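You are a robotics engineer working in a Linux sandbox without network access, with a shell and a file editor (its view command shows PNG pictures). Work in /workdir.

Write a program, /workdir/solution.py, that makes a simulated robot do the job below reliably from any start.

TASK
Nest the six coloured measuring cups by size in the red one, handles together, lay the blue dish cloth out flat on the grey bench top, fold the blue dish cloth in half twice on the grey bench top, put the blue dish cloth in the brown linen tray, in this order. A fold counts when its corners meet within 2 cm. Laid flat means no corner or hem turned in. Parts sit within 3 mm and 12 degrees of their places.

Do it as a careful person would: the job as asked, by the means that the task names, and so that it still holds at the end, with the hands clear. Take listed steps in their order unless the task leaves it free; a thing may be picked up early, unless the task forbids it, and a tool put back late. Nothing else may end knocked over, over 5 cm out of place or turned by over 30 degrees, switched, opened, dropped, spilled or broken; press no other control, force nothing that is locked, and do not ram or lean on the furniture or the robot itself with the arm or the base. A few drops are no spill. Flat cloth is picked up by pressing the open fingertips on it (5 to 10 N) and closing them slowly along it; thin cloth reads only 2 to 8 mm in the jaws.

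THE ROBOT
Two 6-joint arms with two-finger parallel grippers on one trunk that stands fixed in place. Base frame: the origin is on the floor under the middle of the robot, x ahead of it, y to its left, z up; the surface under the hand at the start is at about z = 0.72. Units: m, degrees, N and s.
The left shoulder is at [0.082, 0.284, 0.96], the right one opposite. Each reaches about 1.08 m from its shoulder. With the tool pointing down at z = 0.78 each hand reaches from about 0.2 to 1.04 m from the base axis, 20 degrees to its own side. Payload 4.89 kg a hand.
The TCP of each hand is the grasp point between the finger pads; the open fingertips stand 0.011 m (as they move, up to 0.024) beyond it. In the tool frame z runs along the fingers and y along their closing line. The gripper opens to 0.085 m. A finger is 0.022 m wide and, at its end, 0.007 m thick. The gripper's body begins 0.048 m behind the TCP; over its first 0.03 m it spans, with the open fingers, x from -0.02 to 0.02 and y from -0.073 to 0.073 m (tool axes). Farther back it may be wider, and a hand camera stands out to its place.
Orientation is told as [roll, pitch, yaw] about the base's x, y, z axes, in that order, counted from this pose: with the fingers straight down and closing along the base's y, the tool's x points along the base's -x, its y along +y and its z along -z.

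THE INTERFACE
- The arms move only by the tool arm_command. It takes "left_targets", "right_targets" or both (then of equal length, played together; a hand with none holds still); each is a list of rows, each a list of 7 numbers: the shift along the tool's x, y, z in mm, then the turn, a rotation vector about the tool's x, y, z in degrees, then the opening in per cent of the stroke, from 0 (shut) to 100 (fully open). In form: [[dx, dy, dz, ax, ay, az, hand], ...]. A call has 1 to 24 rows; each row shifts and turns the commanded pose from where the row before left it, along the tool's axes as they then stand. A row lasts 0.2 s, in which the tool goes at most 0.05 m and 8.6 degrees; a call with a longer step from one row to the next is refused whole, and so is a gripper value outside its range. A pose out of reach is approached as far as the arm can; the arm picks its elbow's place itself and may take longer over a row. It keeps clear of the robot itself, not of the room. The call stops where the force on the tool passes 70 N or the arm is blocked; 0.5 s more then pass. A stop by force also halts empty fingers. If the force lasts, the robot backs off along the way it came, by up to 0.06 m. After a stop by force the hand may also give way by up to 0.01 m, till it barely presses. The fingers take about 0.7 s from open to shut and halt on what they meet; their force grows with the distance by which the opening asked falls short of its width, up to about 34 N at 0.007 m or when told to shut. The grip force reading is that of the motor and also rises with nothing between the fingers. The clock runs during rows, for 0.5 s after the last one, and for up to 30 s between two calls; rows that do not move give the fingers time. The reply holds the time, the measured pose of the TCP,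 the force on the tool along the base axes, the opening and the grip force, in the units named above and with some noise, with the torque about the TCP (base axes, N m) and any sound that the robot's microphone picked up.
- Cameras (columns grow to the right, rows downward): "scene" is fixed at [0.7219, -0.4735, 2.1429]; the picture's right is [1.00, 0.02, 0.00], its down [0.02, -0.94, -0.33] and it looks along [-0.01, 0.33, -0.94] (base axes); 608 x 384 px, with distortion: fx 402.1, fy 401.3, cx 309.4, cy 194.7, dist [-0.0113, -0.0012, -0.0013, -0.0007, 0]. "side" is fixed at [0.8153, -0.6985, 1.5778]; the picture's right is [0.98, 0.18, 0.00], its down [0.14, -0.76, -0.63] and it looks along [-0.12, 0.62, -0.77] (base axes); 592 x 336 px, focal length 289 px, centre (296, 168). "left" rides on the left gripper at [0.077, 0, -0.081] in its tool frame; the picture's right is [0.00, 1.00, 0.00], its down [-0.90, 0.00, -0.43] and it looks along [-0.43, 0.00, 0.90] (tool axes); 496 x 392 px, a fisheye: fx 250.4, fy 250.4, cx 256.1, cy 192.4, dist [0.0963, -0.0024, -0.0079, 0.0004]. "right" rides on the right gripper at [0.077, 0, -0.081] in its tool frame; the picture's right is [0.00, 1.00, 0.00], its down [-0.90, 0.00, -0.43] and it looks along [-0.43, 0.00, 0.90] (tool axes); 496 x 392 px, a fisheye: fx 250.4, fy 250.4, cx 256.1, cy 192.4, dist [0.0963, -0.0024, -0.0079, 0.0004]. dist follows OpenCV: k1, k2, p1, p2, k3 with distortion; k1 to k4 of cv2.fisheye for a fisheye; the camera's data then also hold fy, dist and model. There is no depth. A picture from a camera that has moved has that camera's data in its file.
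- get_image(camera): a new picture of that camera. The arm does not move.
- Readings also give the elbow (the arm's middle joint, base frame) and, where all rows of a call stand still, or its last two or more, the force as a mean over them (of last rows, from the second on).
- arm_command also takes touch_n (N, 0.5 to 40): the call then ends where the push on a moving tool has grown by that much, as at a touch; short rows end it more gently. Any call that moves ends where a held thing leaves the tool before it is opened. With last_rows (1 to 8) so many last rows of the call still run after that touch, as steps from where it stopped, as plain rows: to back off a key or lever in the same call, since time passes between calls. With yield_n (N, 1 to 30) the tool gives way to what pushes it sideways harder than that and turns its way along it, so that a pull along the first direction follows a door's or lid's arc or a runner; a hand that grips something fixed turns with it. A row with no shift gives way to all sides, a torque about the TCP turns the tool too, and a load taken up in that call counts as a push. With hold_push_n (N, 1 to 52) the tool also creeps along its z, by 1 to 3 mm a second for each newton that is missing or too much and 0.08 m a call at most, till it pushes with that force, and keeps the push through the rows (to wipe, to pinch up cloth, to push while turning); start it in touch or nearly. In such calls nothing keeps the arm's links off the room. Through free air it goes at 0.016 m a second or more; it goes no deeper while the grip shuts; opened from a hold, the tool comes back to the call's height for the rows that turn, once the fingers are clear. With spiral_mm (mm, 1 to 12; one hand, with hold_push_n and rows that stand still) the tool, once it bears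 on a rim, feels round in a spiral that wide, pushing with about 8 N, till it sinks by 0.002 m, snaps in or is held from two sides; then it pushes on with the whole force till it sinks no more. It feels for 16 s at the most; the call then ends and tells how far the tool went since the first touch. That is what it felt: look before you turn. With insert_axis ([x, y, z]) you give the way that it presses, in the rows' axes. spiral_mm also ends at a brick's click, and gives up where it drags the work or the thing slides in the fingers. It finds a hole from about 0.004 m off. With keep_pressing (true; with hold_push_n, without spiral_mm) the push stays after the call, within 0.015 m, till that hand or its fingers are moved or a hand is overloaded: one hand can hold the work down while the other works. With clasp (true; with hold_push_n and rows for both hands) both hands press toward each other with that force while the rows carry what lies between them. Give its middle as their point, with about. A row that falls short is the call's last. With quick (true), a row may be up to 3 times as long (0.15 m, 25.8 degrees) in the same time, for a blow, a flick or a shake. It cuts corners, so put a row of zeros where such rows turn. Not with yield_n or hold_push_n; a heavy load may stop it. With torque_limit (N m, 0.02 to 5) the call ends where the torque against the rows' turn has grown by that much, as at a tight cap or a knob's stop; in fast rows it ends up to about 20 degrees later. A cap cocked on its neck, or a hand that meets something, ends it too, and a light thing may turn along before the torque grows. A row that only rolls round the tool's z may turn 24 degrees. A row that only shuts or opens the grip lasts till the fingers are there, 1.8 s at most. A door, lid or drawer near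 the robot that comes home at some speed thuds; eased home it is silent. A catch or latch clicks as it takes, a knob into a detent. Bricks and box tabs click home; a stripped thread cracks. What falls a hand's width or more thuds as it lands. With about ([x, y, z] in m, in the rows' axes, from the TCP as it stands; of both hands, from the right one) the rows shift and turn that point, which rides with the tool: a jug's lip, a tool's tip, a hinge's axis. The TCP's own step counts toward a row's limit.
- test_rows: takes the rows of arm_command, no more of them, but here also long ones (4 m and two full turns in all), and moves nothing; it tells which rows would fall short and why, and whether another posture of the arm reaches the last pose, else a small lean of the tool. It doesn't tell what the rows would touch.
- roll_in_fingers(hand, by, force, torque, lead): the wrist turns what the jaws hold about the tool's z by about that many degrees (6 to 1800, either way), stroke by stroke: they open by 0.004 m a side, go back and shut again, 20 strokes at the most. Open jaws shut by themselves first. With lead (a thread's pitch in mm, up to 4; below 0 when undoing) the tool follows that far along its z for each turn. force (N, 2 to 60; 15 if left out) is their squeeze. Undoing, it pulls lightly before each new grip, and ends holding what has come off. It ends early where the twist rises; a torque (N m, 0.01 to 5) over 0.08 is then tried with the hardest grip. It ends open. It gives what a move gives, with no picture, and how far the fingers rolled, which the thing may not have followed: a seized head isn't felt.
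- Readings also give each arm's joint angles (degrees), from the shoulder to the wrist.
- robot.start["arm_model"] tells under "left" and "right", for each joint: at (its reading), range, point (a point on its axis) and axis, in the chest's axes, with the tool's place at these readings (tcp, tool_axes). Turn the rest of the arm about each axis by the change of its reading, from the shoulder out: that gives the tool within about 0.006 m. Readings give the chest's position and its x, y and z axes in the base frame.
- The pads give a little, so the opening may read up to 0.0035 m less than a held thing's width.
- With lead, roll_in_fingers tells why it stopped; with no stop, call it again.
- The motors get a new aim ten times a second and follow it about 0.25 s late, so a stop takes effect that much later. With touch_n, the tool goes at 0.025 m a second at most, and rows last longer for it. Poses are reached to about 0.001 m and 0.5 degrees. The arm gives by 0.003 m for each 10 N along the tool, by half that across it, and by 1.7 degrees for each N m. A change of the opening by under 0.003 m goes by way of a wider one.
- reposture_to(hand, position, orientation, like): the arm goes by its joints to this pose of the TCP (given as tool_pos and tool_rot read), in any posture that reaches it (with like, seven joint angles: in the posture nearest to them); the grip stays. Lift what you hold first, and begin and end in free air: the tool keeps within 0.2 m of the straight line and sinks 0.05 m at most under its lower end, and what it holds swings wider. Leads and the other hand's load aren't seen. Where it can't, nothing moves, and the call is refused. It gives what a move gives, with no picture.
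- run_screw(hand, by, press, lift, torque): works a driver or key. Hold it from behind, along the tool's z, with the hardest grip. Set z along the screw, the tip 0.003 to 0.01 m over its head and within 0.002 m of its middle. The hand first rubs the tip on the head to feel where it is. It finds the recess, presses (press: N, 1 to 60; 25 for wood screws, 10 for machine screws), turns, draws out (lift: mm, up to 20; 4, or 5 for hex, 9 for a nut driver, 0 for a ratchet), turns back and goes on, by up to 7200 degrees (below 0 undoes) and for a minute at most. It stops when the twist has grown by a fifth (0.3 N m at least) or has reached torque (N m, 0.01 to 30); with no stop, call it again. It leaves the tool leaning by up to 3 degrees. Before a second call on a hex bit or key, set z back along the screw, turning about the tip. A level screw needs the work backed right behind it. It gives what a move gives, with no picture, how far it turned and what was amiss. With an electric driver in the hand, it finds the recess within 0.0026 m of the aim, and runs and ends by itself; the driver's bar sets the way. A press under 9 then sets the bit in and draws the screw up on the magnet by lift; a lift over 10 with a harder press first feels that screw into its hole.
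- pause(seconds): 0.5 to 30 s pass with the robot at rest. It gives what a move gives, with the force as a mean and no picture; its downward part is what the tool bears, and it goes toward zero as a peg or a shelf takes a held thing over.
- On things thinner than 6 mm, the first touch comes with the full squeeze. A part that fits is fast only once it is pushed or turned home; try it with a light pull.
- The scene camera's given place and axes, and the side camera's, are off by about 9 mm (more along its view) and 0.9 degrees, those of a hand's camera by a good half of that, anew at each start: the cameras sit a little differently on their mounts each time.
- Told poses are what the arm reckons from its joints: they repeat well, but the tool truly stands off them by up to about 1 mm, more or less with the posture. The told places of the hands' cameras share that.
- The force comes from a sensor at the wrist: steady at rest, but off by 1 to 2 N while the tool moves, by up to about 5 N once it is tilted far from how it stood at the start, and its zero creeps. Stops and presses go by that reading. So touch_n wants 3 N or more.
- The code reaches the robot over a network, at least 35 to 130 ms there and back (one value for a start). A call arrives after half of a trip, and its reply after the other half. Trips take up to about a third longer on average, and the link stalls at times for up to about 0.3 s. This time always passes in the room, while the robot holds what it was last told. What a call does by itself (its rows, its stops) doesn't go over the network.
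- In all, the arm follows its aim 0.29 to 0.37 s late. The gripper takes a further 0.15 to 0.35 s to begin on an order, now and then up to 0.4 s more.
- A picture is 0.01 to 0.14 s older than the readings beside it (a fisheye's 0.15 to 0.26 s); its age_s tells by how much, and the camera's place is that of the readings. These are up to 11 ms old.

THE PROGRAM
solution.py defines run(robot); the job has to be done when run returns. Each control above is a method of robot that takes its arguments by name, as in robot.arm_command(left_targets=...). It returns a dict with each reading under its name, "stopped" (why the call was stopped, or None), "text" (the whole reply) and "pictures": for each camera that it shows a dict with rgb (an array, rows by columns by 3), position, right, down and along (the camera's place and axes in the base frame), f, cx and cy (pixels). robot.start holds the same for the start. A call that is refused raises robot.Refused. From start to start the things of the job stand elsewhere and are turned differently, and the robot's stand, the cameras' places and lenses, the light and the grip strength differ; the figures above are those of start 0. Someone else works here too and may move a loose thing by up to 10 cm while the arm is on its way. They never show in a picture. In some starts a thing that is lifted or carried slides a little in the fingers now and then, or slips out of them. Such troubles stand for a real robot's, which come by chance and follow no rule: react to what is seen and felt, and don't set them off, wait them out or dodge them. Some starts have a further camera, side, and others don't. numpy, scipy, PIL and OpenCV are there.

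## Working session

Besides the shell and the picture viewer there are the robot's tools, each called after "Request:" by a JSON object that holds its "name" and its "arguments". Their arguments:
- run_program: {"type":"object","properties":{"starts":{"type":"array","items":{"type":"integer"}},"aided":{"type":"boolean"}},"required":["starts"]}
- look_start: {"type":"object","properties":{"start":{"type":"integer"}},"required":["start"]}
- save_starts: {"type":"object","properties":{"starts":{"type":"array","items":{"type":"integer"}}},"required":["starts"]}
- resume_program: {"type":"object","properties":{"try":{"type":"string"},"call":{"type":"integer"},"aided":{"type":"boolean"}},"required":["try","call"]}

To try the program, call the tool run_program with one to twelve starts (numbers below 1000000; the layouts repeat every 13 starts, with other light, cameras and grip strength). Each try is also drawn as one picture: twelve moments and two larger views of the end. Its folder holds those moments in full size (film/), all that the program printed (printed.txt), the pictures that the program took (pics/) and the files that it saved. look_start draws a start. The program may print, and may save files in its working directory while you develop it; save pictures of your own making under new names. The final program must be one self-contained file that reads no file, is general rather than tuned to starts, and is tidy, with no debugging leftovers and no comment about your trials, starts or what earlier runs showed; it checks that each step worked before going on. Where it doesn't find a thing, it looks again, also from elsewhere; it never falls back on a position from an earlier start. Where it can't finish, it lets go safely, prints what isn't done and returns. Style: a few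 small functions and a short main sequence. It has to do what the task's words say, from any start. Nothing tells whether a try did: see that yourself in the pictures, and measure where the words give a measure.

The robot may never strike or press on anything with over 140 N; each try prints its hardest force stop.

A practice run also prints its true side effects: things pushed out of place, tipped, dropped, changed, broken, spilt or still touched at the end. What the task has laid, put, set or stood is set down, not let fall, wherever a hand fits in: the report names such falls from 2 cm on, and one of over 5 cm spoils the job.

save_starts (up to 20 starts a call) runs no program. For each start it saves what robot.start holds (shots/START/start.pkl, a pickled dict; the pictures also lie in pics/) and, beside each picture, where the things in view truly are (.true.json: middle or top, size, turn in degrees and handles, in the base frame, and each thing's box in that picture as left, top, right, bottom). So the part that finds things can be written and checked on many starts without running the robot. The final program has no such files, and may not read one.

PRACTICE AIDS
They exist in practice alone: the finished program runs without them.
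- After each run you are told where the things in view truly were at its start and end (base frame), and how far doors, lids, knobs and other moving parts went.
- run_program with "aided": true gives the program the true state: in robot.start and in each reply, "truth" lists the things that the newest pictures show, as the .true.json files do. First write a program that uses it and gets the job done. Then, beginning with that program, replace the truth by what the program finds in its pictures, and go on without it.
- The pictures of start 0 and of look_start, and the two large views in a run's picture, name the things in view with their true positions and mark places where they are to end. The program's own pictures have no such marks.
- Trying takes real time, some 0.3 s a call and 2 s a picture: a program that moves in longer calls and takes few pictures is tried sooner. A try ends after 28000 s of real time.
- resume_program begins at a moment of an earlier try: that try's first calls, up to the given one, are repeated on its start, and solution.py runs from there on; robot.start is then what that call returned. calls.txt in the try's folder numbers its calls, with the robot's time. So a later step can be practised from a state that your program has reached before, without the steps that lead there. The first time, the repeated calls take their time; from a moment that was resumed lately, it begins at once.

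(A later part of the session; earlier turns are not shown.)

```bash
cd /workdir && cat src/cup_see.py src/cup_do.py
```

```text
Kind = namedtuple("Kind", "radius hue spread vivid pale")   # least saturation: as a rule, and under glare
CUPS = {"red": Kind(0.043, 4, 15, 0.42, 0.22), "orange": Kind(0.039, 31, 15, 0.68, 0.48),
        "yellow": Kind(0.035, 59, 14, 0.58, 0.26), "green": Kind(0.031, 110, 34, 0.3, 0.15),
        "blue": Kind(0.027, 220, 28, 0.3, 0.18), "purple": Kind(0.023, 284, 36, 0.19, 0.11)}
CUP_HEIGHT, WALL, TAPER, NEST_STEP = 0.056, 0.003, 0.004, 0.004
HANDLE = np.array([0.098, 0.009, 0.003])               # reach from the cup's axis, half width, thickness
Cup = namedtuple("Cup", "name rim axes nested fit", defaults=(False, 0))   # axes: x along the handle, z out of the mouth
ROUND = np.stack([heading(a) for a in np.arange(3.75, 360, 7.5)])


def ramp(x, width):
    return np.clip(x / width + 0.5, 0, 1)


class Colours:
    """Hue, saturation and light of a picture, with its colour cast taken out."""

    def __init__(self, view):
        self.view = view
        self.rgb = cv2.GaussianBlur(view.rgb.astype(np.float32), (0, 0), 0.7) + 6
        self.light = np.log(self.rgb).mean(axis=2)
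        tint = np.log(self.rgb) - self.light[..., None]
        pale = (np.abs(tint).max(axis=2) < 0.2) & (self.light > np.median(self.light) - 0.5)
        red, green, blue = np.moveaxis(tint - (np.median(tint[pale], axis=0) if pale.any() else 0), 2, 0)
        chroma = red - (green + blue) / 2 + 0.866j * (green - blue)
        self.hue, self.vivid = np.angle(chroma, deg=True), np.abs(chroma)
        self.black = ramp(np.percentile(self.light, 80) - 0.6 - self.light, 0.2) * ramp(0.25 - self.vivid, 0.1)
        self.like = functools.cache(self.like)

    def like(self, hue, spread, vivid):
        return ramp(spread - np.abs(wrap(self.hue - hue)), spread / 2) * ramp(self.vivid - vivid, vivid / 2)

    def own(self, kind):
        return self.like(kind.hue, kind.spread, kind.vivid)

    def tinge(self, kind):
        return self.like(kind.hue, kind.spread, kind.pale)


def cup_parts(cup):
    """Points that span the cup's body, and its handle."""
    ring = ROUND[::2] * CUPS[cup.name].radius
    foot = ring if cup.nested else ring - TAPER * ROUND[::2] - CUP_HEIGHT * UP
    tab = np.array([[x, y, z] for x in (ring[0, 0], HANDLE[0]) for y in (-HANDLE[1], HANDLE[1]) for z in (0, -HANDLE[2])])
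    return [cup.rim + part @ cup.axes.T for part in (np.vstack([ring, foot]), tab)]


def silhouette(view, cup, shrink=1):
    """A picture with 1 on the cup's body and 2 on its handle."""
    canvas = np.zeros(np.array(view.rgb.shape[:2]) // shrink, np.uint8)
    for label, part in enumerate(cup_parts(cup), 1):
        cv2.fillConvexPoly(canvas, cv2.convexHull((view.pixels(part) * 8 / shrink).astype(np.int32)), label, shift=3)
    return canvas


def cup_outline(cup, eye):
    """The cup's edges as seen from the eye, in its own frame: points, ways along and into it, and which are the mouth's."""
    radius = CUPS[cup.name].radius
    eye = (eye - cup.rim) @ cup.axes
    cone = radius + TAPER * eye[2] / CUP_HEIGHT
    front, tangent = ROUND @ eye > cone, np.cross(UP, ROUND)
    rim = (~front if eye[2] > 0 else front) & ((ROUND[:, 0] < 0) | (np.abs(ROUND[:, 1]) * radius > HANDLE[1] + 0.002))
    foot = (front if eye[2] > -CUP_HEIGHT else ~front) & (not cup.nested)
    edges = [(radius * way, along, -way, 0) for way, along in zip(ROUND[rim], tangent[rim])]
    edges += [((radius - TAPER) * way - CUP_HEIGHT * UP, along, -way * (eye[2] < -CUP_HEIGHT) + UP * (way @ eye > cone), 0)
              for way, along in zip(ROUND[foot], tangent[foot])]
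    if eye[2] > 0:
        edges += [((radius - WALL) * way, along, way, 1) for way, along in zip(ROUND, tangent)]
    for side in (1, -1):
        if np.hypot(*eye[:2]) > 1.1 * abs(cone) and not cup.nested:
            way = heading(bearing(eye) + side * np.degrees(np.arccos(cone / np.hypot(*eye[:2]))))
            slant = TAPER * way + CUP_HEIGHT * UP
            edges += [(radius * way - t * slant, unit(slant), -way, 0) for t in np.linspace(0.15, 0.85, 5)]
        low = HANDLE[2] * ((side * eye[1] > HANDLE[1]) == (eye[2] > 0))
        edges += [([x, side * HANDLE[1], -low], [1, 0, 0], [0, -side, 0], 0)
                  for x in np.linspace(radius + 0.008, HANDLE[0] - 0.004, 7)]
        low = HANDLE[2] * ((eye[0] > HANDLE[0]) == (eye[2] > 0))
        edges += [([HANDLE[0], side * y, -low], [0, 1, 0], [-1, 0, 0], 0) for y in (0.002, 0.005)]
    return [np.array(column, float) for column in zip(*edges)]


def moved(cup, x):
    return cup._replace(rim=cup.rim + x[:3], axes=Rot.from_rotvec(x[3:6]).as_matrix() @ cup.axes)


def find_edges(colours, kind, uv, normal, mouth, span):
    """How far along each normal the cup's edge shows, and how clear it is."""
    steps = np.arange(-span - 2, span + 2.1, 0.5)
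    places = uv[:, None] + steps[:, None] * normal[:, None]
    line = np.stack([value_at(colours.rgb[..., c], places) for c in range(3)])
    slopes = 4 * np.gradient(line, axis=2)[..., 4:-4] / (line[..., :-8] + line[..., 8:]).mean(axis=0)
    own, tinge = value_at(colours.own(kind), places), value_at(colours.tinge(kind), places)
    outer = np.linalg.norm(slopes, axis=0) * tinge[:, :-8] * (1 - own[:, 8:]) * (1.4 - tinge[:, 8:])
    inner = np.maximum(-slopes.mean(axis=0), 0) * 1.7 * np.maximum(tinge[:, :-8], tinge[:, 8:])
    steps, clear = steps[4:-4], np.where(mouth[:, None] > 0, inner, outer) * (1 - value_at(colours.black, places)[:, 8:])
    peak = steps[np.argmax(np.sqrt(clear) * np.exp(-0.5 * (steps / span) ** 2), axis=1)]
    near = np.abs(steps - peak[:, None]) <= 1.5
    plain = np.gradient(line, axis=2)[..., 4:-4]
    plain = np.where(mouth[:, None] > 0, -plain.mean(axis=0), np.linalg.norm(plain, axis=0) * (clear > 0.3 * clear.max(axis=1, keepdims=True, where=near, initial=0))) * near
    top = np.maximum(plain - 0.6 * plain.max(axis=1, keepdims=True), 1e-9 * near)
    return top @ steps / top.sum(axis=1), np.clip((clear * near).max(axis=1) / 0.06, 0, 1)


def lowest(cup):
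    return min(part[:, 2].min() for part in cup_parts(cup._replace(nested=False)))


def refine_cup(colours, cup, spans=(8, 5, 3, 2), floor=None, upright=False, turning=True):
    """The cup's pose fitted to the edges near it; fit is the share of its outline that the picture bears out."""
    view = colours.view
    blind = cv2.dilate((colours.black > 0.5).astype(np.float32), np.ones((3, 3)))
    blind[[0, 1, -2, -1]] = blind[:, [0, 1, -2, -1]] = 1
    for span in spans:
        points, along, inward, mouth = cup_outline(cup, view.pos)
        uv, normal = edge_normals(view, cup.rim + points @ cup.axes.T, along @ cup.axes.T, inward @ cup.axes.T)
        off, clear = find_edges(colours, CUPS[cup.name], uv, normal, mouth, span)
        shown = value_at(blind, uv + normal * 2) + value_at(blind, uv) < 0.5

        def misfit(x):
            trial = moved(cup, x)
            shift = np.sum((view.pixels(trial.rim + points @ trial.axes.T) - uv) * normal, axis=1)
            return (shift + x[6 + mouth.astype(int)] - off) * clear * shown

        expected, weights = np.zeros(8), np.array([30, 30, 30, 8, 8, 3 if turning else 1e4, 3, 3.0])
        if floor is not None:
            expected[2], weights[2] = floor + 0.006 - lowest(cup), 200
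        if upright:
            expected[3:5], weights[3:5] = np.cross(cup.axes[:, 2], UP)[:2], 1e3
        x, left = solve(misfit, np.zeros(8), 0.25 * span, (expected, weights), rounds=3)
        cup = moved(cup, x)
    return cup._replace(fit=np.sum(clear * shown * (np.abs(left) < 0.9)) / max(shown.sum(), 30))


@functools.cache
def cup_postures():
    """The ways in which a cup may rest, as groups of axes: upright, leaning a little or far, lying, upside down."""
    ways = range(0, 360, 45)
    groups = [[(0, 0)], [(20, way) for way in ways], [(40, way) for way in ways], [(86, 77)], [(86, -77)],
              [(86, way) for way in (130, 180, 230)], [(180, 0)]]
    return [[turn(UP, yaw) @ turn(heading(way + 90), tilt) for yaw in range(0, 360, 15 if len(leans) > 1 else 5)
             for tilt, way in leans] for leans in groups]


def cup_blobs(colours, name, floor):
    """Patches of a cup's colour that are about its size: each one's mask, thickest pixel and thickness."""
    view, kind = colours.view, CUPS[name]
    mask = cv2.morphologyEx((colours.own(kind) > 0.5).astype(np.uint8), cv2.MORPH_OPEN, np.ones((2, 2)))
    labels, _ = ndimage.label(cv2.dilate(mask, np.ones((3, 3))))
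    for label in 1 + np.argsort(-np.bincount(labels[mask > 0])[1:])[:4]:
        blob = mask * (labels == label)
        near = view.on_plane(np.argwhere(blob).mean(axis=0)[::-1], floor + CUP_HEIGHT)
        size = kind.radius * view.focal[0] / np.linalg.norm(near - view.pos)
        if blob.sum() > 0.8 * size ** 2:
            pad = int(size) + 1
            grown = ndimage.binary_fill_holes(ndimage.distance_transform_edt(np.pad(blob, pad) == 0) < size / 2)
            closed = ndimage.distance_transform_edt(grown)[pad:-pad, pad:-pad]
            if 0.6 < closed.max() / size - 0.5 < 1.6:
                yield closed > size / 2, np.argwhere(closed > 0.93 * closed.max()).mean(axis=0)[::-1], size


def find_cup(colours, name, floor, nested=False):
    """Searches the whole picture for a cup; gives the best fit, or None."""
    view, found = colours.view, []
    for blob, middle, size in cup_blobs(colours, name, floor):
        shrink = int(max(1, size // 10))
        rows, cols = np.array(blob.shape) // shrink * shrink
        seen, known, tinge = (a[:rows:shrink, :cols:shrink] for a in (blob, colours.black < 0.5, colours.tinge(CUPS[name])))

        def overlap(cup):
            parts = silhouette(view, cup, shrink)
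            handle = tinge[(parts == 2) & known]
            return (np.count_nonzero(parts * seen) / np.count_nonzero((parts * known) | seen)
                    + 0.3 * (handle.sum() + 2) / (len(handle) + 5))

        def placed(axes):
            inside = CUP_HEIGHT / 2 * (1 - 0.8 * axes[2, 2]) * axes[:, 2]
            return Cup(name, view.on_plane(middle, floor + 0.006 - lowest(Cup(name, inside, axes))) + inside, axes, nested)

        spans = np.maximum(size * np.array([0.3, 0.2, 0.15, 0.1, 0.05, 0]), 2).round()
        for k, group in enumerate(cup_postures()[:1 if nested else None]):
            cup = refine_cup(colours, max(map(placed, group), key=overlap), spans, floor, upright=k == 0)
            found.append((cup.fit + overlap(cup) + 0.1 * cup.axes[2, 2] + 0.06 * (k == 0), cup))
    return max(found, key=lambda entry: entry[0])[1] if found else None


def handle_turn(colours, cup):
    """By how many degrees the picture shows an upright cup's handle to be turned from where it is expected."""
    turns, kind = np.arange(-180, 180, 1.0), CUPS[cup.name]
    strips = np.array([[x, y, 0] for x in np.linspace(0.055, 0.092, 8) for y in (-0.012, -0.0065, 0.0065, 0.012)])
    shown = colours.view.sample(np.stack([cup.rim + strips @ turn(UP, -by) @ cup.axes.T for by in turns]),
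                                colours.own(kind) + colours.tinge(kind))
    return turns[np.argmax(shown @ np.where(np.abs(strips[:, 1]) < HANDLE[1], 1, -1) + np.cos(np.radians(turns)))]


def tilt_of(cup):
    return np.degrees(np.arccos(np.clip(cup.axes[2, 2], -1, 1)))


GRIP_DEPTH = 0.013                     # how far the fingertips reach down a cup's side
ABOVE_CUPS = 0.11                      # what is this high over the bench passes over all cups
SEARCH = [(-0.07, 0), (-0.16, 0.12), (-0.16, -0.16), (0.1, 0.12), (0.1, -0.16), (-0.1, -0.42)]


def rim_grip(cup, spin, lean):
    """The tool pose that holds a cup across its rim."""
    rot = cup.axes @ turn(UP, spin) @ turn([0, 1, 0], lean) @ DOWN
    return cup.rim + (GRIP_DEPTH - tip_reach(2 * CUPS[cup.name].radius)) * rot[:, 2], rot


def tipping_axis(cup):
    """The level axis about which a cup has fallen over."""
    return unit(np.cross(UP, cup.axes[:, 2]) if tilt_of(cup) < 140 else level(cup.axes[:, 0]))


def waist_grip(cup, side, lean, roll=0):
    """The tool pose that holds a fallen cup by its waist, leaning toward its mouth and rolled about its axis."""
    across, along = np.array([tipping_axis(cup), turn(tipping_axis(cup), lean) @ -UP]) @ turn(cup.axes[:, 2], roll)
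    waist = cup.rim - CUP_HEIGHT / 2 * cup.axes[:, 2]
    return (waist + (0.009 - tip_reach(2 * CUPS[cup.name].radius)) * along,
            np.stack([np.cross(side * across, along), side * across, along], axis=1))


def cup_gap(cup):
    return min(2 * CUPS[cup.name].radius + 0.014, STROKE)


def finger_points(pos, rot, gap):
    """Points on the outside of both fingers, from their tips back to the gripper's body."""
    tip = tip_reach(gap)
    shape = [(gap / 2, tip), (gap / 2 + 0.008, tip), (gap / 2 + 0.014, tip - 0.02), (gap / 2 + 0.03, tip - 0.05)]
    return pos + np.array([[x, side * y, z] for x in (-0.011, 0, 0.011) for side in (1, -1) for y, z in shape]) @ rot.T


def cup_distance(cups, points):
    """How far each point is from the nearest of these cups."""
    distances = []
    for cup in cups:
        x, y, z = ((points - cup.rim) @ cup.axes).T
        distances.append(np.max([np.hypot(x, y) - CUPS[cup.name].radius, z, -CUP_HEIGHT - z], axis=0))
        distances.append(np.max([np.abs(y) - HANDLE[1], x - HANDLE[0], -x, z, -HANDLE[2] - z], axis=0))
    return np.min(distances, axis=0)


def strain(pose, cup, neighbours):
    """Zero if the left hand reaches this grip on a cup and is clear of the bench and the other cups."""
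    pos, rot = pose
    balls = pos + HAND_BALLS[2:, :3] @ rot.T
    room = np.r_[np.minimum(cup_distance(neighbours, balls), balls[:, 2] - lowest(cup)) - HAND_BALLS[2:, 3],
                 cup_distance(neighbours, finger_points(pos, rot, cup_gap(cup)))]
    beyond = max(stretch("left", p, rot) for p in (pos, pos - 0.04 * rot[:, 2])) - FULL_STRETCH
    wound = abs(wrist_roll("left", pos, rot)) - FULL_ROLL + 6
    return 400 * max(0.012 - room.min(), 0) + 500 * max(beyond, 0) + 3 * max(wound, 0)


def choose_grip(cup, neighbours, nest):
    """The spin and lean of the rim grip that suits best, both here and over the nest."""
    def cost(grip):
        here, over = rim_grip(cup, *grip), cup._replace(rim=nest.rim + 0.05 * UP, axes=nest.axes)
        return (abs(grip[0]) / 40 + abs(grip[1]) / 15 + 2 * here[1][2, 2] ** 3
                + strain(here, cup, neighbours) + strain(rim_grip(over, *grip), over, neighbours))

    spins = [flip + spin for flip in (0, 180) for spin in (-35, -18, 0, 18, 35)]
    return min(itertools.product(spins, range(-30, 31, 6)), key=cost)


def bare_spots(colours, bench):
    """The places near the cups that lie farthest from any change of colour."""
    x, y = np.meshgrid(np.arange(bench.edge, bench.edge + 0.4, 0.004), np.arange(-0.3, 0.25, 0.004) + bench.cups[1])
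    grid = np.stack([x, y, np.full(x.shape, BENCH_Z + 0.006)], axis=-1)
    tint = colours.vivid[..., None] * np.stack([np.cos(np.radians(colours.hue)), np.sin(np.radians(colours.hue))], axis=-1)
    layers = colours.view.sample(grid, np.dstack([tint, 1 - colours.black]).astype(np.float32))
    change = cv2.morphologyEx(cv2.blur(layers, (3, 3)), cv2.MORPH_GRADIENT, np.ones((5, 5))).max(axis=2)
    room = ndimage.distance_transform_edt(np.pad((change < 0.15) & (layers[..., 2] > 0.5), 1))[1:-1, 1:-1][::5, ::5]
    return grid[::5, ::5][room >= min(11, 0.9 * room.max())]


class Nester:
    """Nests the cups with the left hand."""

    def __init__(self, rig, bench):
        self.rig, self.bench = rig, bench
        self.cups, self.nest = {}, ["red"]
        self.held, self.tried = None, []       # a cup in the tool's frame; tool axes that didn't get hold of a fallen cup

    def pose(self):
        return self.rig.pos("left"), self.rig.rot("left")

    def in_hand(self):
        pos, rot = self.pose()
        return self.held._replace(rim=pos + rot @ self.held.rim, axes=rot @ self.held.axes)

    def hold(self, cup):
        pos, rot = self.pose()
        self.held = cup._replace(rim=(cup.rim - pos) @ rot, axes=rot.T @ cup.axes)

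    def holding(self):
        return abs(self.rig.width("left") - 2 * CUPS[self.held.name].radius + 0.002) < 0.005

    def pose_for(self, rim, axes):
        """The tool pose that brings the held cup to this place."""
        rot = axes @ self.held.axes.T
        return rim - rot @ self.held.rim, rot

    def neighbours(self, name):
        return [cup for cup in self.cups.values() if cup.name != name]

    def colours(self, view):
        """A picture's colours; the cup in the hand is measured anew and then blanked out."""
        colours = Colours(view)
        if self.held:
            cup = refine_cup(colours, self.in_hand(), (16, 12, 8, 5, 3, 2))
            if cup.fit > 0.4:
                self.hold(cup)
            colours.black[silhouette(view, self.in_hand()) > 0] = 1
        return colours

    def find(self, colours, name):
        """Notes a cup's pose if the picture shows it."""
        depth = self.nest.index(name) if name in self.nest else 0
        cup = find_cup(colours, name, BENCH_Z + NEST_STEP * (depth + bool(depth)), depth > 0)
        if cup and cup.fit > 0.5:
            self.cups[name] = cup
            return cup

    def search(self, name):
        """Looks over the bench from several places till the cup shows; notes the loose cups on the way."""
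        for shift in SEARCH:
            colours = self.colours(self.rig.look("left", self.bench.cups + [*shift, 0], 0.42))
            wanted = [name] if self.held else [n for n in CUPS if n == name or n not in self.nest]
            if name in [n for n in wanted if self.find(colours, n)]:
                return self.cups[name]
        raise Stuck(f"the {name} cup is nowhere in sight")

    def inspect(self, name):
        """A cup's pose from a close look; with a cup in the hand the look goes past that one."""
        cup = self.cups.get(name)
        for _ in range(6):
            aim = cup or self.search(name)
            yaw = bearing(aim.axes[:, 0])
            target = aim.rim + 0.11 * heading(yaw + 90) * bool(self.held)
            cup = self.find(self.colours(self.rig.look("left", target, 0.22 + 0.04 * bool(self.held), yaw)), name)
            if cup and np.linalg.norm(cup.rim - aim.rim) < 0.03:
                return cup
        raise Stuck(f"the {name} cup can't be made out")

    def rise(self):
        """Takes the hand, and what it holds, up over all cups."""
        pos, rot = self.pose()
        low = lowest(self.in_hand()) if self.held else pos[2] - 0.04
        up = pos + max(BENCH_Z + ABOVE_CUPS - low, 0) * UP
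        self.rig.move({"left": [(pos + 0.3 * (up - pos), None, None), (up, leaned("left", up, rot), None)]}, step=0.025)

    def carry(self, rim, axes):
        """Takes the held cup across at its height, then down to this place; tells whether it is still held."""
        pos, rot = self.pose_for(rim, axes)
        over = level(pos) + max(pos[2], self.rig.pos("left")[2]) * UP
        self.rig.move({"left": [(over, leaned("left", over, rot), None), (pos, rot, None)] + STILL * 2}, step=0.035)
        return self.holding()

    def take(self, cup, grip):
        """Grips a cup after a last look at it and lifts it; tells whether the hand has it."""
        rig, (pos, rot) = self.rig, grip(cup)
        rig.go("left", pos - 0.09 * rot[:, 2], leaned("left", pos - 0.09 * rot[:, 2], rot), cup_gap(cup))
        for _ in range(3):
            rig.move({"left": [(pos - 0.035 * rot[:, 2] * (1 + (tilt_of(cup) > 50)), rot, None)] + STILL * 2})
            colours = Colours(rig.view("left"))
            cup = refine_cup(colours, cup, (12, 8, 5, 3, 2))
            if cup.fit < 0.45:
                return False
            aimed, (pos, rot) = pos, grip(cup)
            if np.linalg.norm(pos - aimed) < 0.006:
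                break
        rig.go("left", pos - 0.02 * rot[:, 2] * (1 + (tilt_of(cup) > 50)), rot)
        if rig.go("left", pos, step=0.005, touch_n=4) or np.linalg.norm(rig.pos("left") - pos) > 0.003:
            return False
        rig.go("left", gap=0.0)
        self.hold(cup)
        if self.holding():
            self.rise()
        return self.holding()

    def release(self):
        """Opens the fingers and draws them back, then up."""
        pos, rot = self.pose()
        gap = min(self.rig.width("left") + 0.016, STROKE)
        self.rig.move({"left": [(None, None, gap), *STILL, (pos - 0.04 * rot[:, 2], None, None)]}, step=0.02)
        self.held = None
        self.rise()
        self.rig.go("left", gap=STROKE)

    def set_down(self, place):
        """Lowers the held cup at a place till it touches."""
        if self.carry(place.rim + 0.025 * UP, place.axes):
            self.rig.go("left", self.rig.pos("left") - 0.04 * UP, step=0.005, touch_n=3)
            self.cups[place.name] = self.in_hand()

    def stand_up(self, cup):
        """Sets a fallen cup down on a bare spot: a quarter turn more upright, or else where the hand can do that."""
        neighbours, quarter = self.neighbours(cup.name), min(tilt_of(cup), 94)
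        spots = bare_spots(Colours(self.rig.look("left", self.bench.cups - [0.06, 0, 0], 0.45)), self.bench)

        def cost(option):
            side, lean, roll, righting = option
            after = cup._replace(axes=turn(tipping_axis(cup), -righting) @ cup.axes)
            pos, rot = waist_grip(cup, side, lean, roll)
            balls = (pos - cup.rim + HAND_BALLS[:, :3] @ rot.T) @ cup.axes @ after.axes.T + cup.rim
            low = min((balls[2:, 2] - HAND_BALLS[2:, 3]).min() - lowest(after),
                      finger_points(pos, rot, cup_gap(cup))[:, 2].min() - lowest(cup) + 0.009)
            again = sum(np.trace(rot.T @ tried) > 2.9 for tried in self.tried)
            return (strain((pos, rot), cup, neighbours) + 400 * max(0.012 - low, 0) + 3 * (righting == 0) + again
                    + abs(lean - righting / 2) / 40 + abs(roll) / 10)

        *grip, righting = min(itertools.product((1, -1), range(-30, 61, 5), range(-24, 25, 8), (quarter, 0)), key=cost)
        if not self.take(cup, lambda seen: waist_grip(seen, *grip)):
            return self.tried.append(waist_grip(cup, *grip)[1])
        axes = turn(tipping_axis(cup), -righting) @ cup.axes
        places = [cup._replace(rim=spot + CUP_HEIGHT / 2 * level(turn(UP, yaw) @ axes[:, 2]), axes=turn(UP, yaw) @ axes)
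                  for spot in spots[::1 + len(spots) // 40] for yaw in range(0, 360, 20)]
        places = [place._replace(rim=place.rim + (BENCH_Z + 0.006 - lowest(place)) * UP) for place in places]

        def crowding(place):
            regrip = waist_grip(place, 1, 45) if tilt_of(place) > 50 else rim_grip(place, 0, 0)
            room = cup_distance(neighbours, np.vstack(cup_parts(place))).min()
            return (strain(self.pose_for(place.rim, place.axes), place, neighbours) + strain(regrip, place, neighbours)
                    + 100 * max(0.04 - room, 0))

        place = min(places, key=crowding)
        self.rig.go("left", self.rig.pos("left") + 0.04 * UP, leaned("left", self.rig.pos("left") + 0.04 * UP, self.pose()[1]))
        self.set_down(place)

    def align(self):
        """Brings the held cup over the nest, handle over handle; gives the nest's top cup, or None if the cup is lost."""
        name = self.nest[-1]
        for _ in range(6):
            known = self.cups[name]
            if not self.carry(known.rim + (CUP_HEIGHT + 0.02) * UP, turn(UP, bearing(known.axes[:, 0]))):
                return None
            colours = self.colours(self.rig.view("left"))
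            top = refine_cup(colours, known, (10, 6, 4, 3, 2), upright=True, turning=False)
            if top.fit < 0.45 or np.linalg.norm(level(top.rim - known.rim)) > 0.005:
                self.rise()
                self.inspect(name)
            elif np.linalg.norm(level(top.rim - self.in_hand().rim)) < 0.005 and tilt_of(self.in_hand()) < 5:
                self.cups[name] = top
                return top

    def insert(self):
        """Lowers the held cup into the nest till the fingertips are just over it; tells whether it got there."""
        for _ in range(3):
            try:
                top = self.align()
            except Stuck:
                top = None
            if top is None:
                return False
            pos, rot = self.pose_for(top.rim, top.axes)
            pos = pos + max(top.rim[2] + 0.002 - finger_points(pos, rot, self.rig.width("left"))[:, 2].min(), 0.006) * UP
            self.rig.go("left", level(pos) + (self.rig.pos("left")[2] - 0.012) * UP, rot)
            self.rig.go("left", pos, step=0.005, touch_n=4)
            if self.rig.pos("left")[2] < pos[2] + 0.008:
                return True
            self.rise()
        return False

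    def push_handle(self, cup, by):
        """Pushes a nested cup's turned handle round to the others with the shut fingertips, and squares them all in the jaws."""
        rig, yaw, side = self.rig, bearing(cup.axes[:, 0]), np.sign(by)
        arc = [cup.rim + turn(UP, yaw + angle) @ [0.075, side * 0.0165, tip_reach(0) - 0.007]
               for angle in np.linspace(by + side * 14, 0, 3 + int(abs(by) / 10))]
        astride = cup.rim + 0.075 * heading(yaw) + (0.012 - NEST_STEP * len(self.nest)) * UP
        rig.move({"left": [(arc[0] + height * UP, down(yaw), 0.0) for height in (0.06, 0.02, 0.02)]})
        rig.move({"left": [(pos, None, None) for pos in arc]}, step=0.006, touch_n=4)
        rig.move({"left": [(rig.pos("left") + 0.03 * UP, None, None), (astride + 0.05 * UP, None, 0.07)] + STILL * 3})
        if not rig.go("left", astride, step=0.005, touch_n=4):
            rig.move({"left": [(None, None, gap) for gap in np.linspace(0.07, 0.02, 11)] + STILL * 3})
        self.release()

    def seated(self, name):
        """Whether a close look shows the cup down in the nest, with its handle on the others, if need be after a push."""
        top = self.cups[self.nest[-1]]
        expected = top._replace(name=name, rim=top.rim + NEST_STEP * UP, nested=True)
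        for _ in range(4):
            colours = Colours(self.rig.look("left", expected.rim, 0.17, bearing(top.axes[:, 0])))
            cup = refine_cup(colours, expected._replace(axes=turn(UP, handle_turn(colours, expected)) @ top.axes), (6, 4, 3, 2))
            if cup.fit < 0.45 or np.linalg.norm(cup.rim - expected.rim) > 0.006:
                break
            cup, by = cup._replace(axes=top.axes), wrap(bearing(cup.axes[:, 0]) - bearing(top.axes[:, 0]))
            if abs(by) < 7:
                self.cups[name] = cup
                return True
            self.push_handle(cup, by)
        return False

    def add(self, name):
        """Puts a cup into the nest, however often it has to be picked up for that."""
        for _ in range(8):
            cup, lowered = self.inspect(name), False
            if tilt_of(cup) > 50:
                self.stand_up(cup)
            else:
                grip = choose_grip(cup, self.neighbours(name), self.cups[self.nest[-1]])
                if self.take(cup, lambda seen: rim_grip(seen, *grip)) and not (lowered := self.insert()) and self.holding():
                    self.set_down(cup)
            self.release()
            if lowered and self.seated(name):
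                return self.nest.append(name)
        raise Stuck(f"the {name} cup isn't nested")


def nest_cups(rig, bench):
    nester = Nester(rig, bench)
    nester.inspect("red")
    for name in list(CUPS)[1:]:
        nester.add(name)
    bench.nest = list(nester.cups.values())
```

```bash
cd /workdir && for d in runs/067_*; do echo "== $d"; grep -E "^.{0,10}(PH|FLAT|EAR|SPOILT|INTRAY|STACKED|NESTED)" $d/out.txt | cut -c1-200; done
```

```text
== runs/067_start267
NESTED 209.2
FLAT [336, 337, 335, 329] 0.729 err [[-1, -3], [-1, 2], [-3, 0], [-1, 1]]
PH #54 bit1   -286   -2  64 | -286   -4  72 | 294 [2.0, 2.0] 0.794 448.3
PH #57 laid1    -9    2  22 |  -11    1  29 | 31 [2.0, 2.0] 0.752 457.4
PH #60 fold1     1    1   2 |    0   -1   1 | 2 [39.6, 40.4] 0.729 472.7
PH #65 bit2    142   -1   9 |  141    0   7 | -141    0  72 | -142    1  76 | 292 [2.3, 2.3] 0.797 525.1
PH #67 laid2     4    0   9 |    2    0   6 |   -4   -1  33 |   -3    0  33 | 28 [2.3, 2.9] 0.753 534.0
PH #69 fold2    -1    1   4 |   -3    1   2 |    0   -3   7 |    5    1   7 | 9 [40.0, 40.0] 0.735 546.3
PH #71 slid     -1    0   4 |   -3    1   2 |   -1   -3   7 |    5    0   7 | 9 [40.0, 65.3] 0.736 567.2
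PH #72 taken    -1    0   4 |   -2    1   2 |   -1   -3   7 |    5    0   7 | 9 [40.0, 4.8] 0.756 577.9
PH #73 laidT     0    1   8 |   -2    0   7 |   -2   -1  12 |    3    0  11 | 7 [40.0, 4.4] 0.762 603.3
PH #74 tray      1    1   8 |   -2    0   7 |   -2   -1  12 |    4    0  11 | 7 [40.0, 40.4] 0.741 611.6
INTRAY [-0.017, 0.0]
STACKED #75 0.006
== runs/067_start268
NESTED 182.9
FLAT [329, 324, 332, 334] 0.73 err [[0, 1], [-1, -1], [0, -1], [1, -1]]
PH #52 bit1   -283   -9  75 | -290   -5  68 | 297 [2.3, 2.1] 0.796 468.8
SPOILT the hem has rolled over in the jaws 483.7
FLAT [336, 332, 337, 336] 0.728 err [[-1, -2], [-2, 0], [0, -1], [-3, 2]]
PH #63 bit1   -297    3  66 | -287    1  68 | 304 [2.1, 2.1] 0.79 555.0
PH #66 laid1   -11    3  26 |   -7   -1  25 | 28 [2.1, 2.1] 0.749 564.0
PH #69 fold1    -2    3   1 |    0    0   3 | 3 [39.5, 40.0] 0.728 579.5
PH #72 bit2    142   -1   2 |  139   -3   1 | -140    1  64 | -140    2  67 | 289 [2.9, 2.9] 0.787 615.5
PH #74 laid2     5   -1   2 |    2   -3   1 |   -5    2  25 |   -4    2  24 | 25 [2.9, 2.9] 0.749 624.2
PH #76 fold2     3    0   2 |    0   -2   1 |   -4    0   7 |    0    1   5 | 9 [39.5, 39.5] 0.736 636.2
PH #78 slid      4    1   2 |    1   -2   1 |   -3    0   6 |    0    1   5 | 8 [40.0, 64.7] 0.734 656.7
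PH #79 taken     3    1   2 |    0   -2   1 |   -4    0   6 |    0    2   5 | 8 [40.0, 5.7] 0.756 667.2
PH #80 laidT     2    0   7 |   -1   -2   6 |   -2    0  11 |    1    1   9 | 6 [40.0, 4.7] 0.758 686.8
PH #81 tray      2    0   7 |   -1   -2   6 |   -2    0  11 |    1    1   9 | 6 [39.5, 40.0] 0.743 694.9
INTRAY [-0.009, 0.003]
STACKED #82 0.004
== runs/067_start269
NESTED 154.7
FLAT [334, 335, 332, 332] 0.73 err [[2, 0], [-6, 1], [-4, 0], [2, 3]]
PH #81 bit1   -287   -1  66 | -294    0  61 | 300 [1.7, 1.7] 0.796 888.2
PH #84 laid1    -7    2  26 |  -19    3  30 | 35 [1.7, 1.7] 0.756 897.3
PH #87 fold1     2    0   3 |   -7    5  16 | 18 [40.1, 40.1] 0.737 913.0
PH #90 bit2    140   -2   9 |  141    0   7 | -141    2  64 | -140    1  65 | 288 [2.4, 2.4] 0.792 949.7
PH #92 laid2     4   -2   9 |    5    0   7 |   -4    1  25 |   -5    0  22 | 20 [2.4, 2.4] 0.75 958.5
PH #94 fold2     2    0   8 |    2    1   6 |   -3    0  10 |   -2    0   8 | 6 [40.5, 40.5] 0.737 970.5
PH #96 slid      2    0   8 |    3    1   6 |   -2    0  10 |   -2    0   8 | 6 [40.5, 65.3] 0.737 990.0
PH #97 taken     2    0   8 |    3    1   6 |   -2   -1  10 |   -2    0   8 | 7 [40.5, 4.1] 0.76 1000.9
PH #98 laidT     2    2  11 |    1    2   9 |   -4   -2  12 |    0   -1  11 | 7 [40.5, 4.1] 0.757 1018.7
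PH #99 tray      3    2  11 |    2    2   9 |   -4   -2  12 |    0   -1  11 | 8 [40.5, 40.5] 0.741 1027.1
INTRAY [-0.01, -0.003]
STACKED #100 0.004
== runs/067_start270
NESTED 192.8
FLAT [337, 330, 334, 334] 0.728 err [[-1, -1], [2, 0], [1, 0], [-4, -1]]
PH #43 bit1   -288   -5  74 | -292   -1  65 | 299 [2.0, 2.0] 0.795 362.6
PH #46 laid1   -18   -4  35 |  -14   -2  26 | 39 [2.0, 1.7] 0.756 371.6
PH #49 fold1     4   -3   1 |    1   -4   1 | 5 [40.3, 39.9] 0.732 387.4
PH #54 bit2    140   -4   2 |  143    0   1 | -141    2  69 | -142    2  73 | 294 [2.6, 2.6] 0.793 437.9
PH #56 laid2     3   -1   1 |    5    2   1 |   -6    0  33 |   -4    1  34 | 34 [2.6, 2.6] 0.757 446.5
PH #58 fold2    -6   -1   2 |   -4    2   1 |    3    1   6 |    6    0   2 | 12 [39.9, 39.9] 0.743 458.2
PH #60 slid     -6   -2   2 |   -3    2   1 |    2    1   7 |    6   -1   1 | 12 [39.9, 65.3] 0.735 478.3
PH #61 taken    -4   -2   2 |   -2    1   1 |    0    2   7 |    5    0   2 | 9 [39.9, 5.3] 0.762 489.0
PH #62 laidT    -1   -2   8 |   -1    0   6 |   -2    2  12 |    4    0   8 | 7 [39.9, 5.0] 0.764 506.7
PH #63 tray      0   -2   8 |   -1    0   6 |   -2    2  12 |    3    0   8 | 7 [39.9, 39.9] 0.748 514.7
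INTRAY [-0.001, 0.002]
STACKED #64 0.004
== runs/067_start271
NESTED 179.5
FLAT [337, 337, 335, 328] 0.727 err [[1, -1], [-2, 3], [-3, 0], [0, 1]]
PH #52 bit1   -296    2  63 | -286    0  69 | 302 [2.0, 1.6] 0.793 488.2
PH #55 laid1   -19    6  29 |  -18   -1  31 | 35 [2.0, 1.6] 0.755 497.0
PH #58 fold1     0    4   1 |    0   -1   1 | 4 [39.8, 40.6] 0.727 512.3
PH #61 bit2    142   -4   2 |  138   -4   1 | -139    3  71 | -141    5  75 | 292 [2.7, 2.7] 0.796 547.7
PH #63 laid2     5   -3   2 |    2   -3   1 |   -4    2  35 |   -2    4  36 | 36 [2.7, 2.7] 0.756 556.2
PH #65 fold2    -3   -2   2 |   -6   -2   1 |    3    1   5 |    8    3   2 | 15 [39.8, 40.6] 0.738 568.4
PH #67 slid     -3   -1   2 |   -6   -1   1 |    2    0   5 |    9    3   2 | 16 [39.8, 64.7] 0.733 588.4
PH #68 taken    -3   -1   2 |   -6   -1   1 |    1    0   5 |    8    2   2 | 14 [39.8, 4.7] 0.759 598.8
PH #69 laidT     0   -1   7 |   -3    0   6 |   -1    1  10 |    5    1   8 | 9 [39.8, 4.3] 0.774 617.2
PH #70 tray      0   -1   7 |   -3    0   6 |   -1    1  10 |    5    1   8 | 9 [39.8, 40.6] 0.743 625.5
INTRAY [-0.002, 0.015]
STACKED #71 0.003
== runs/067_start272
NESTED 316.1
FLAT [333, 333, 333, 329] 0.731 err [[-1, 1], [-4, 0], [-1, -1], [2, 4]]
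PH #76 bit1   -292    4  56 | -295    6  56 | 300 [2.1, 1.6] 0.789 662.4
PH #79 laid1    -7    6  16 |  -22    1  25 | 33 [1.6, 1.6] 0.749 671.3
PH #82 fold1     0    2   2 |  -11    3  12 | 16 [40.3, 40.3] 0.735 686.6
PH #85 bit2    140   -3   9 |  139   -3   7 | -141    0  67 | -140    6  68 | 287 [2.9, 2.9] 0.79 722.3
PH #87 laid2     5   -1   8 |    4   -1   6 |   -3   -1  28 |   -4    4  26 | 23 [2.9, 2.9] 0.749 730.8
PH #89 fold2    -1   -1   3 |   -1   -1   1 |   -1   -1   7 |    2    3   3 | 6 [39.5, 40.3] 0.736 742.6
PH #91 slid      0   -1   3 |   -1   -1   1 |   -2   -2   7 |    3    3   3 | 8 [39.5, 65.3] 0.735 761.3
PH #92 taken     0   -1   3 |   -1   -1   1 |   -2   -1   7 |    3    3   3 | 8 [39.5, 5.7] 0.754 771.5
PH #93 laidT     1   -1   7 |   -3   -2   6 |   -2   -1  11 |    4    3   8 | 8 [39.5, 4.4] 0.758 789.5
PH #94 tray      1    0   7 |   -2   -2   6 |   -2   -1  11 |    3    3   8 | 8 [39.5, 40.3] 0.741 797.9
INTRAY [-0.01, 0.009]
STACKED #95 0.004
== runs/067_start273
NESTED 170.1
FLAT [336, 331, 336, 338] 0.726 err [[0, 0], [-1, 2], [-1, 1], [-1, 1]]
PH #48 bit1   -293   -5  68 | -298   -4  60 | 304 [2.0, 1.6] 0.791 445.5
PH #51 laid1   -20    0  33 |  -21   -3  27 | 38 [2.0, 1.6] 0.755 454.7
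PH #54 fold1     2    0   2 |   -3   -4   3 | 5 [40.0, 40.9] 0.729 470.5
PH #57 bit2    142   -5   3 |  142   -4   1 | -141    3  70 | -143    7  75 | 295 [2.9, 2.3] 0.795 507.6
PH #59 laid2     5   -1   4 |    4   -1   1 |   -6    0  34 |   -4    3  37 | 37 [2.9, 2.9] 0.757 516.5
PH #61 fold2    -6   -1   3 |   -6   -1   1 |    2   -1   8 |    8    3   1 | 15 [40.0, 40.0] 0.742 528.7
PH #63 slid     -5   -1   3 |   -6   -1   1 |    2   -1   7 |    8    3   1 | 15 [40.0, 65.2] 0.731 549.2
PH #64 taken    -5   -1   3 |   -6   -1   1 |    1   -1   7 |    8    3   2 | 15 [40.0, 6.5] 0.759 560.0
PH #65 laidT    -2   -2   8 |   -3   -1   6 |   -2    1  12 |    7    3   8 | 11 [40.0, 4.3] 0.763 579.4
PH #66 tray     -1   -2   8 |   -3   -1   6 |   -2    1  12 |    6    3   8 | 10 [40.0, 40.3] 0.745 587.6
INTRAY [-0.007, 0.003]
STACKED #67 0.003
== runs/067_start274
NESTED 165.2
FLAT [334, 331, 329, 333] 0.73 err [[0, 3], [0, 0], [1, -1], [-3, 0]]
PH #51 bit1   -285   -2  74 | -285   -3  64 | 294 [2.0, 1.5] 0.795 462.4
PH #54 laid1   -10   -3  31 |   -5   -3  20 | 32 [2.0, 1.5] 0.752 471.8
PH #57 fold1     3   -1   3 |    2   -4   7 | 8 [39.6, 40.5] 0.729 487.6
PH #62 bit2    140   -5   4 |  144   -1   1 | -141    3  69 | -142    2  73 | 295 [2.4, 2.4] 0.795 540.0
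PH #64 laid2     2   -3   4 |    6    0   1 |   -4    1  29 |   -2    1  30 | 30 [2.4, 2.9] 0.754 548.7
PH #66 fold2    -3   -2   2 |    1    1   1 |    0    1   7 |    3   -1   2 | 7 [40.0, 40.5] 0.737 561.0
PH #68 slid     -4   -2   2 |    0    2   1 |   -1    1   7 |    3   -1   2 | 7 [40.0, 65.1] 0.736 581.8
PH #69 taken    -3   -2   2 |    0    2   1 |   -1    1   7 |    3    0   2 | 6 [40.0, 4.8] 0.756 592.5
PH #70 laidT    -2   -3   8 |   -2   -1   6 |   -1    3  12 |    4    0   8 | 7 [40.0, 4.4] 0.76 612.4
PH #71 tray     -1   -3   8 |   -1   -1   6 |   -1    3  12 |    4    0   8 | 7 [40.0, 40.5] 0.744 620.6
INTRAY [-0.008, 0.003]
STACKED #72 0.008
== runs/067_start275
NESTED 283.9
FLAT [334, 334, 329, 334] 0.728 err [[-3, 1], [0, 0], [0, 0], [-2, 0]]
PH #53 bit1   -285  -10  79 | -292   -7  67 | 299 [2.1, 1.8] 0.8 569.2
PH #56 laid1    -7   -6  36 |   -9   -3  28 | 37 [2.1, 1.8] 0.757 578.2
PH #59 fold1     3   -4   0 |    0   -3   1 | 5 [39.5, 40.3] 0.729 593.6
PH #62 bit2    140   -3   1 |  144   -1   1 | -141    1  70 | -143    2  75 | 296 [2.4, 2.8] 0.795 629.3
PH #64 laid2     2    0   3 |    6    1   1 |   -5    0  30 |   -2    1  32 | 32 [2.4, 2.8] 0.752 638.0
PH #66 fold2    -5   -2   2 |   -1    1   1 |    0   -1   6 |    6    1   4 | 12 [39.9, 39.5] 0.744 650.0
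PH #68 slid     -5   -3   2 |    0    2   1 |    0   -1   6 |    6    2   5 | 12 [39.9, 65.1] 0.745 669.7
PH #69 taken    -4   -2   2 |    0    1   1 |   -1    0   6 |    6    1   5 | 11 [39.9, 4.9] 0.756 680.6
PH #70 laidT    -1   -1   8 |   -1    0   6 |   -2    0  12 |    4    2  10 | 7 [39.9, 4.6] 0.761 699.4
PH #71 tray     -1   -1   8 |   -1    0   6 |   -2    0  12 |    4    2  10 | 7 [39.9, 39.5] 0.749 707.3
INTRAY [-0.016, 0.001]
STACKED #72 0.006
== runs/067_start276
NESTED 175.2
FLAT [334, 335, 333, 330] 0.73 err [[-3, 0], [-2, 1], [0, -3], [0, 0]]
PH #55 bit1   -284   -1  72 | -296   -2  58 | 301 [2.0, 2.0] 0.793 512.2
PH #58 laid1   -11    3  29 |  -15   -4  27 | 31 [2.0, 2.0] 0.754 520.8
PH #61 fold1    -3    3   1 |    3   -2   3 | 4 [40.0, 40.0] 0.732 536.2
PH #64 bit2    142    0   2 |  140   -3   1 | -140    1  67 | -141    1  69 | 291 [2.9, 2.3] 0.791 572.2
PH #66 laid2     7    2   2 |    4    0   1 |   -6   -1  29 |   -4   -1  29 | 30 [2.9, 2.3] 0.75 581.0
PH #68 fold2     2    2   2 |   -1    0   1 |   -3    0   6 |    1   -1   4 | 7 [40.4, 40.4] 0.739 593.0
PH #70 slid      3    2   2 |    0    0   1 |   -3    0   6 |    2   -1   4 | 7 [40.4, 65.3] 0.738 613.3
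PH #71 taken     2    1   2 |   -1    0   1 |   -4    0   6 |    1   -2   4 | 7 [40.4, 5.2] 0.762 623.7
PH #72 laidT     2    1   7 |   -1   -1   6 |   -3    2  11 |    3   -1   9 | 7 [40.4, 4.8] 0.763 642.9
PH #73 tray      2    1   7 |   -1   -1   6 |   -3    2  11 |    3   -1   9 | 7 [40.4, 40.0] 0.745 651.2
INTRAY [-0.013, 0.003]
STACKED #74 0.006
== runs/067_start277
NESTED 152.8
FLAT [328, 333, 324, 328] 0.733 err [[-3, 1], [0, -4], [2, 0], [-3, 0]]
PH #42 bit1   -283  -21  79 | -258    5  33 | 294 [8.5, 2.5] 0.8 338.3
SPOILT the hem has rolled over in the jaws 353.3
FLAT [335, 337, 327, 321] 0.734 err [[-1, 0], [-1, 2], [5, 2], [-2, 5]]
PH #53 bit1   -295    7  64 | -289    4  69 | 301 [2.0, 2.0] 0.792 425.8
PH #56 laid1   -20    8  30 |  -15    0  35 | 38 [2.0, 2.0] 0.756 435.0
PH #59 fold1     0    3   6 |    0   -1  15 | 15 [40.5, 40.5] 0.746 450.7
PH #62 bit2    140   -2   3 |  139   -1   1 | -139    1  70 | -141    4  75 | 290 [2.7, 2.7] 0.795 486.3
PH #64 laid2     4   -1   3 |    3    0   1 |   -5    0  33 |   -2    3  35 | 34 [2.7, 2.7] 0.759 495.1
PH #66 fold2    -6   -1   3 |   -7    0   1 |    4   -1   5 |    9    1   1 | 16 [40.0, 40.0] 0.75 507.3
PH #68 slid     -6   -2   3 |   -7   -1   1 |    4    0   5 |    8    2   1 | 15 [40.0, 65.3] 0.751 527.2
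PH #69 taken    -4   -2   3 |   -5   -1   1 |    3    1   6 |    8    2   1 | 13 [40.0, 5.5] 0.761 538.2
PH #70 laidT    -1    0   8 |   -3   -1   6 |   -3   -2  13 |    6    3   8 | 12 [40.0, 4.5] 0.764 564.0
PH #71 tray     -1    0   8 |   -3   -1   6 |   -2   -2  13 |    6    3   8 | 11 [40.0, 40.5] 0.753 572.0
INTRAY [-0.001, 0.003]
STACKED #72 0.003
== runs/067_start278
NESTED 152.7
FLAT [333, 334, 333, 328] 0.729 err [[-1, -2], [-4, -1], [-2, -2], [2, 3]]
PH #60 bit1   -288   10  63 | -282   29  31 | 294 [1.6, 2.1] 0.792 622.1
PH #63 laid1   -17    9  25 |  -35   32  13 | 49 [1.6, 2.1] 0.756 631.5
EAR #65
EAR #66
SPOILT the corners of a fold don't meet 646.1
FLAT [327, 332, 333, 333] 0.73 err [[-2, 2], [-1, -1], [-1, -2], [0, -1]]
PH #93 bit1   -275  -19  64 | -286   -5  64 | 293 [1.6, 2.1] 0.799 957.4
PH #96 laid1   -20  -15  27 |   -8   -3  22 | 36 [1.6, 2.1] 0.761 966.4
PH #99 fold1    -4  -11  12 |    4   -2   5 | 16 [40.3, 40.3] 0.737 982.2
PH #104 bit2    134    4  13 |  146    0   1 | -140   -1  73 | -140   -3  75 | 295 [3.1, 2.9] 0.796 1033.5
PH #106 laid2    -3    4  12 |    9    1   1 |   -4   -2  36 |   -3   -4  36 | 37 [3.1, 3.1] 0.756 1042.0
PH #108 fold2   -11    4  11 |    0    1   1 |    4   -1  21 |    8   -3  20 | 22 [40.3, 39.5] 0.741 1053.8
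PH #110 slid    -11    4  11 |    1    1   1 |    4   -1  21 |    8   -3  20 | 22 [40.3, 65.3] 0.741 1073.8
PH #111 taken   -13    5  10 |    2   -1   1 |    2   -1  19 |    7   -3  16 | 22 [40.3, 4.4] 0.762 1084.4
PH #112 laidT   -12    9   9 |    3   -3   6 |    2   -1  14 |    7   -5  11 | 23 [40.3, 3.9] 0.773 1102.8
PH #113 tray    -12    9   9 |    3   -3   6 |    2   -1  14 |    7   -5  11 | 23 [40.3, 40.3] 0.743 1111.1
INTRAY [0.001, 0.003]
STACKED #114 0.004
```

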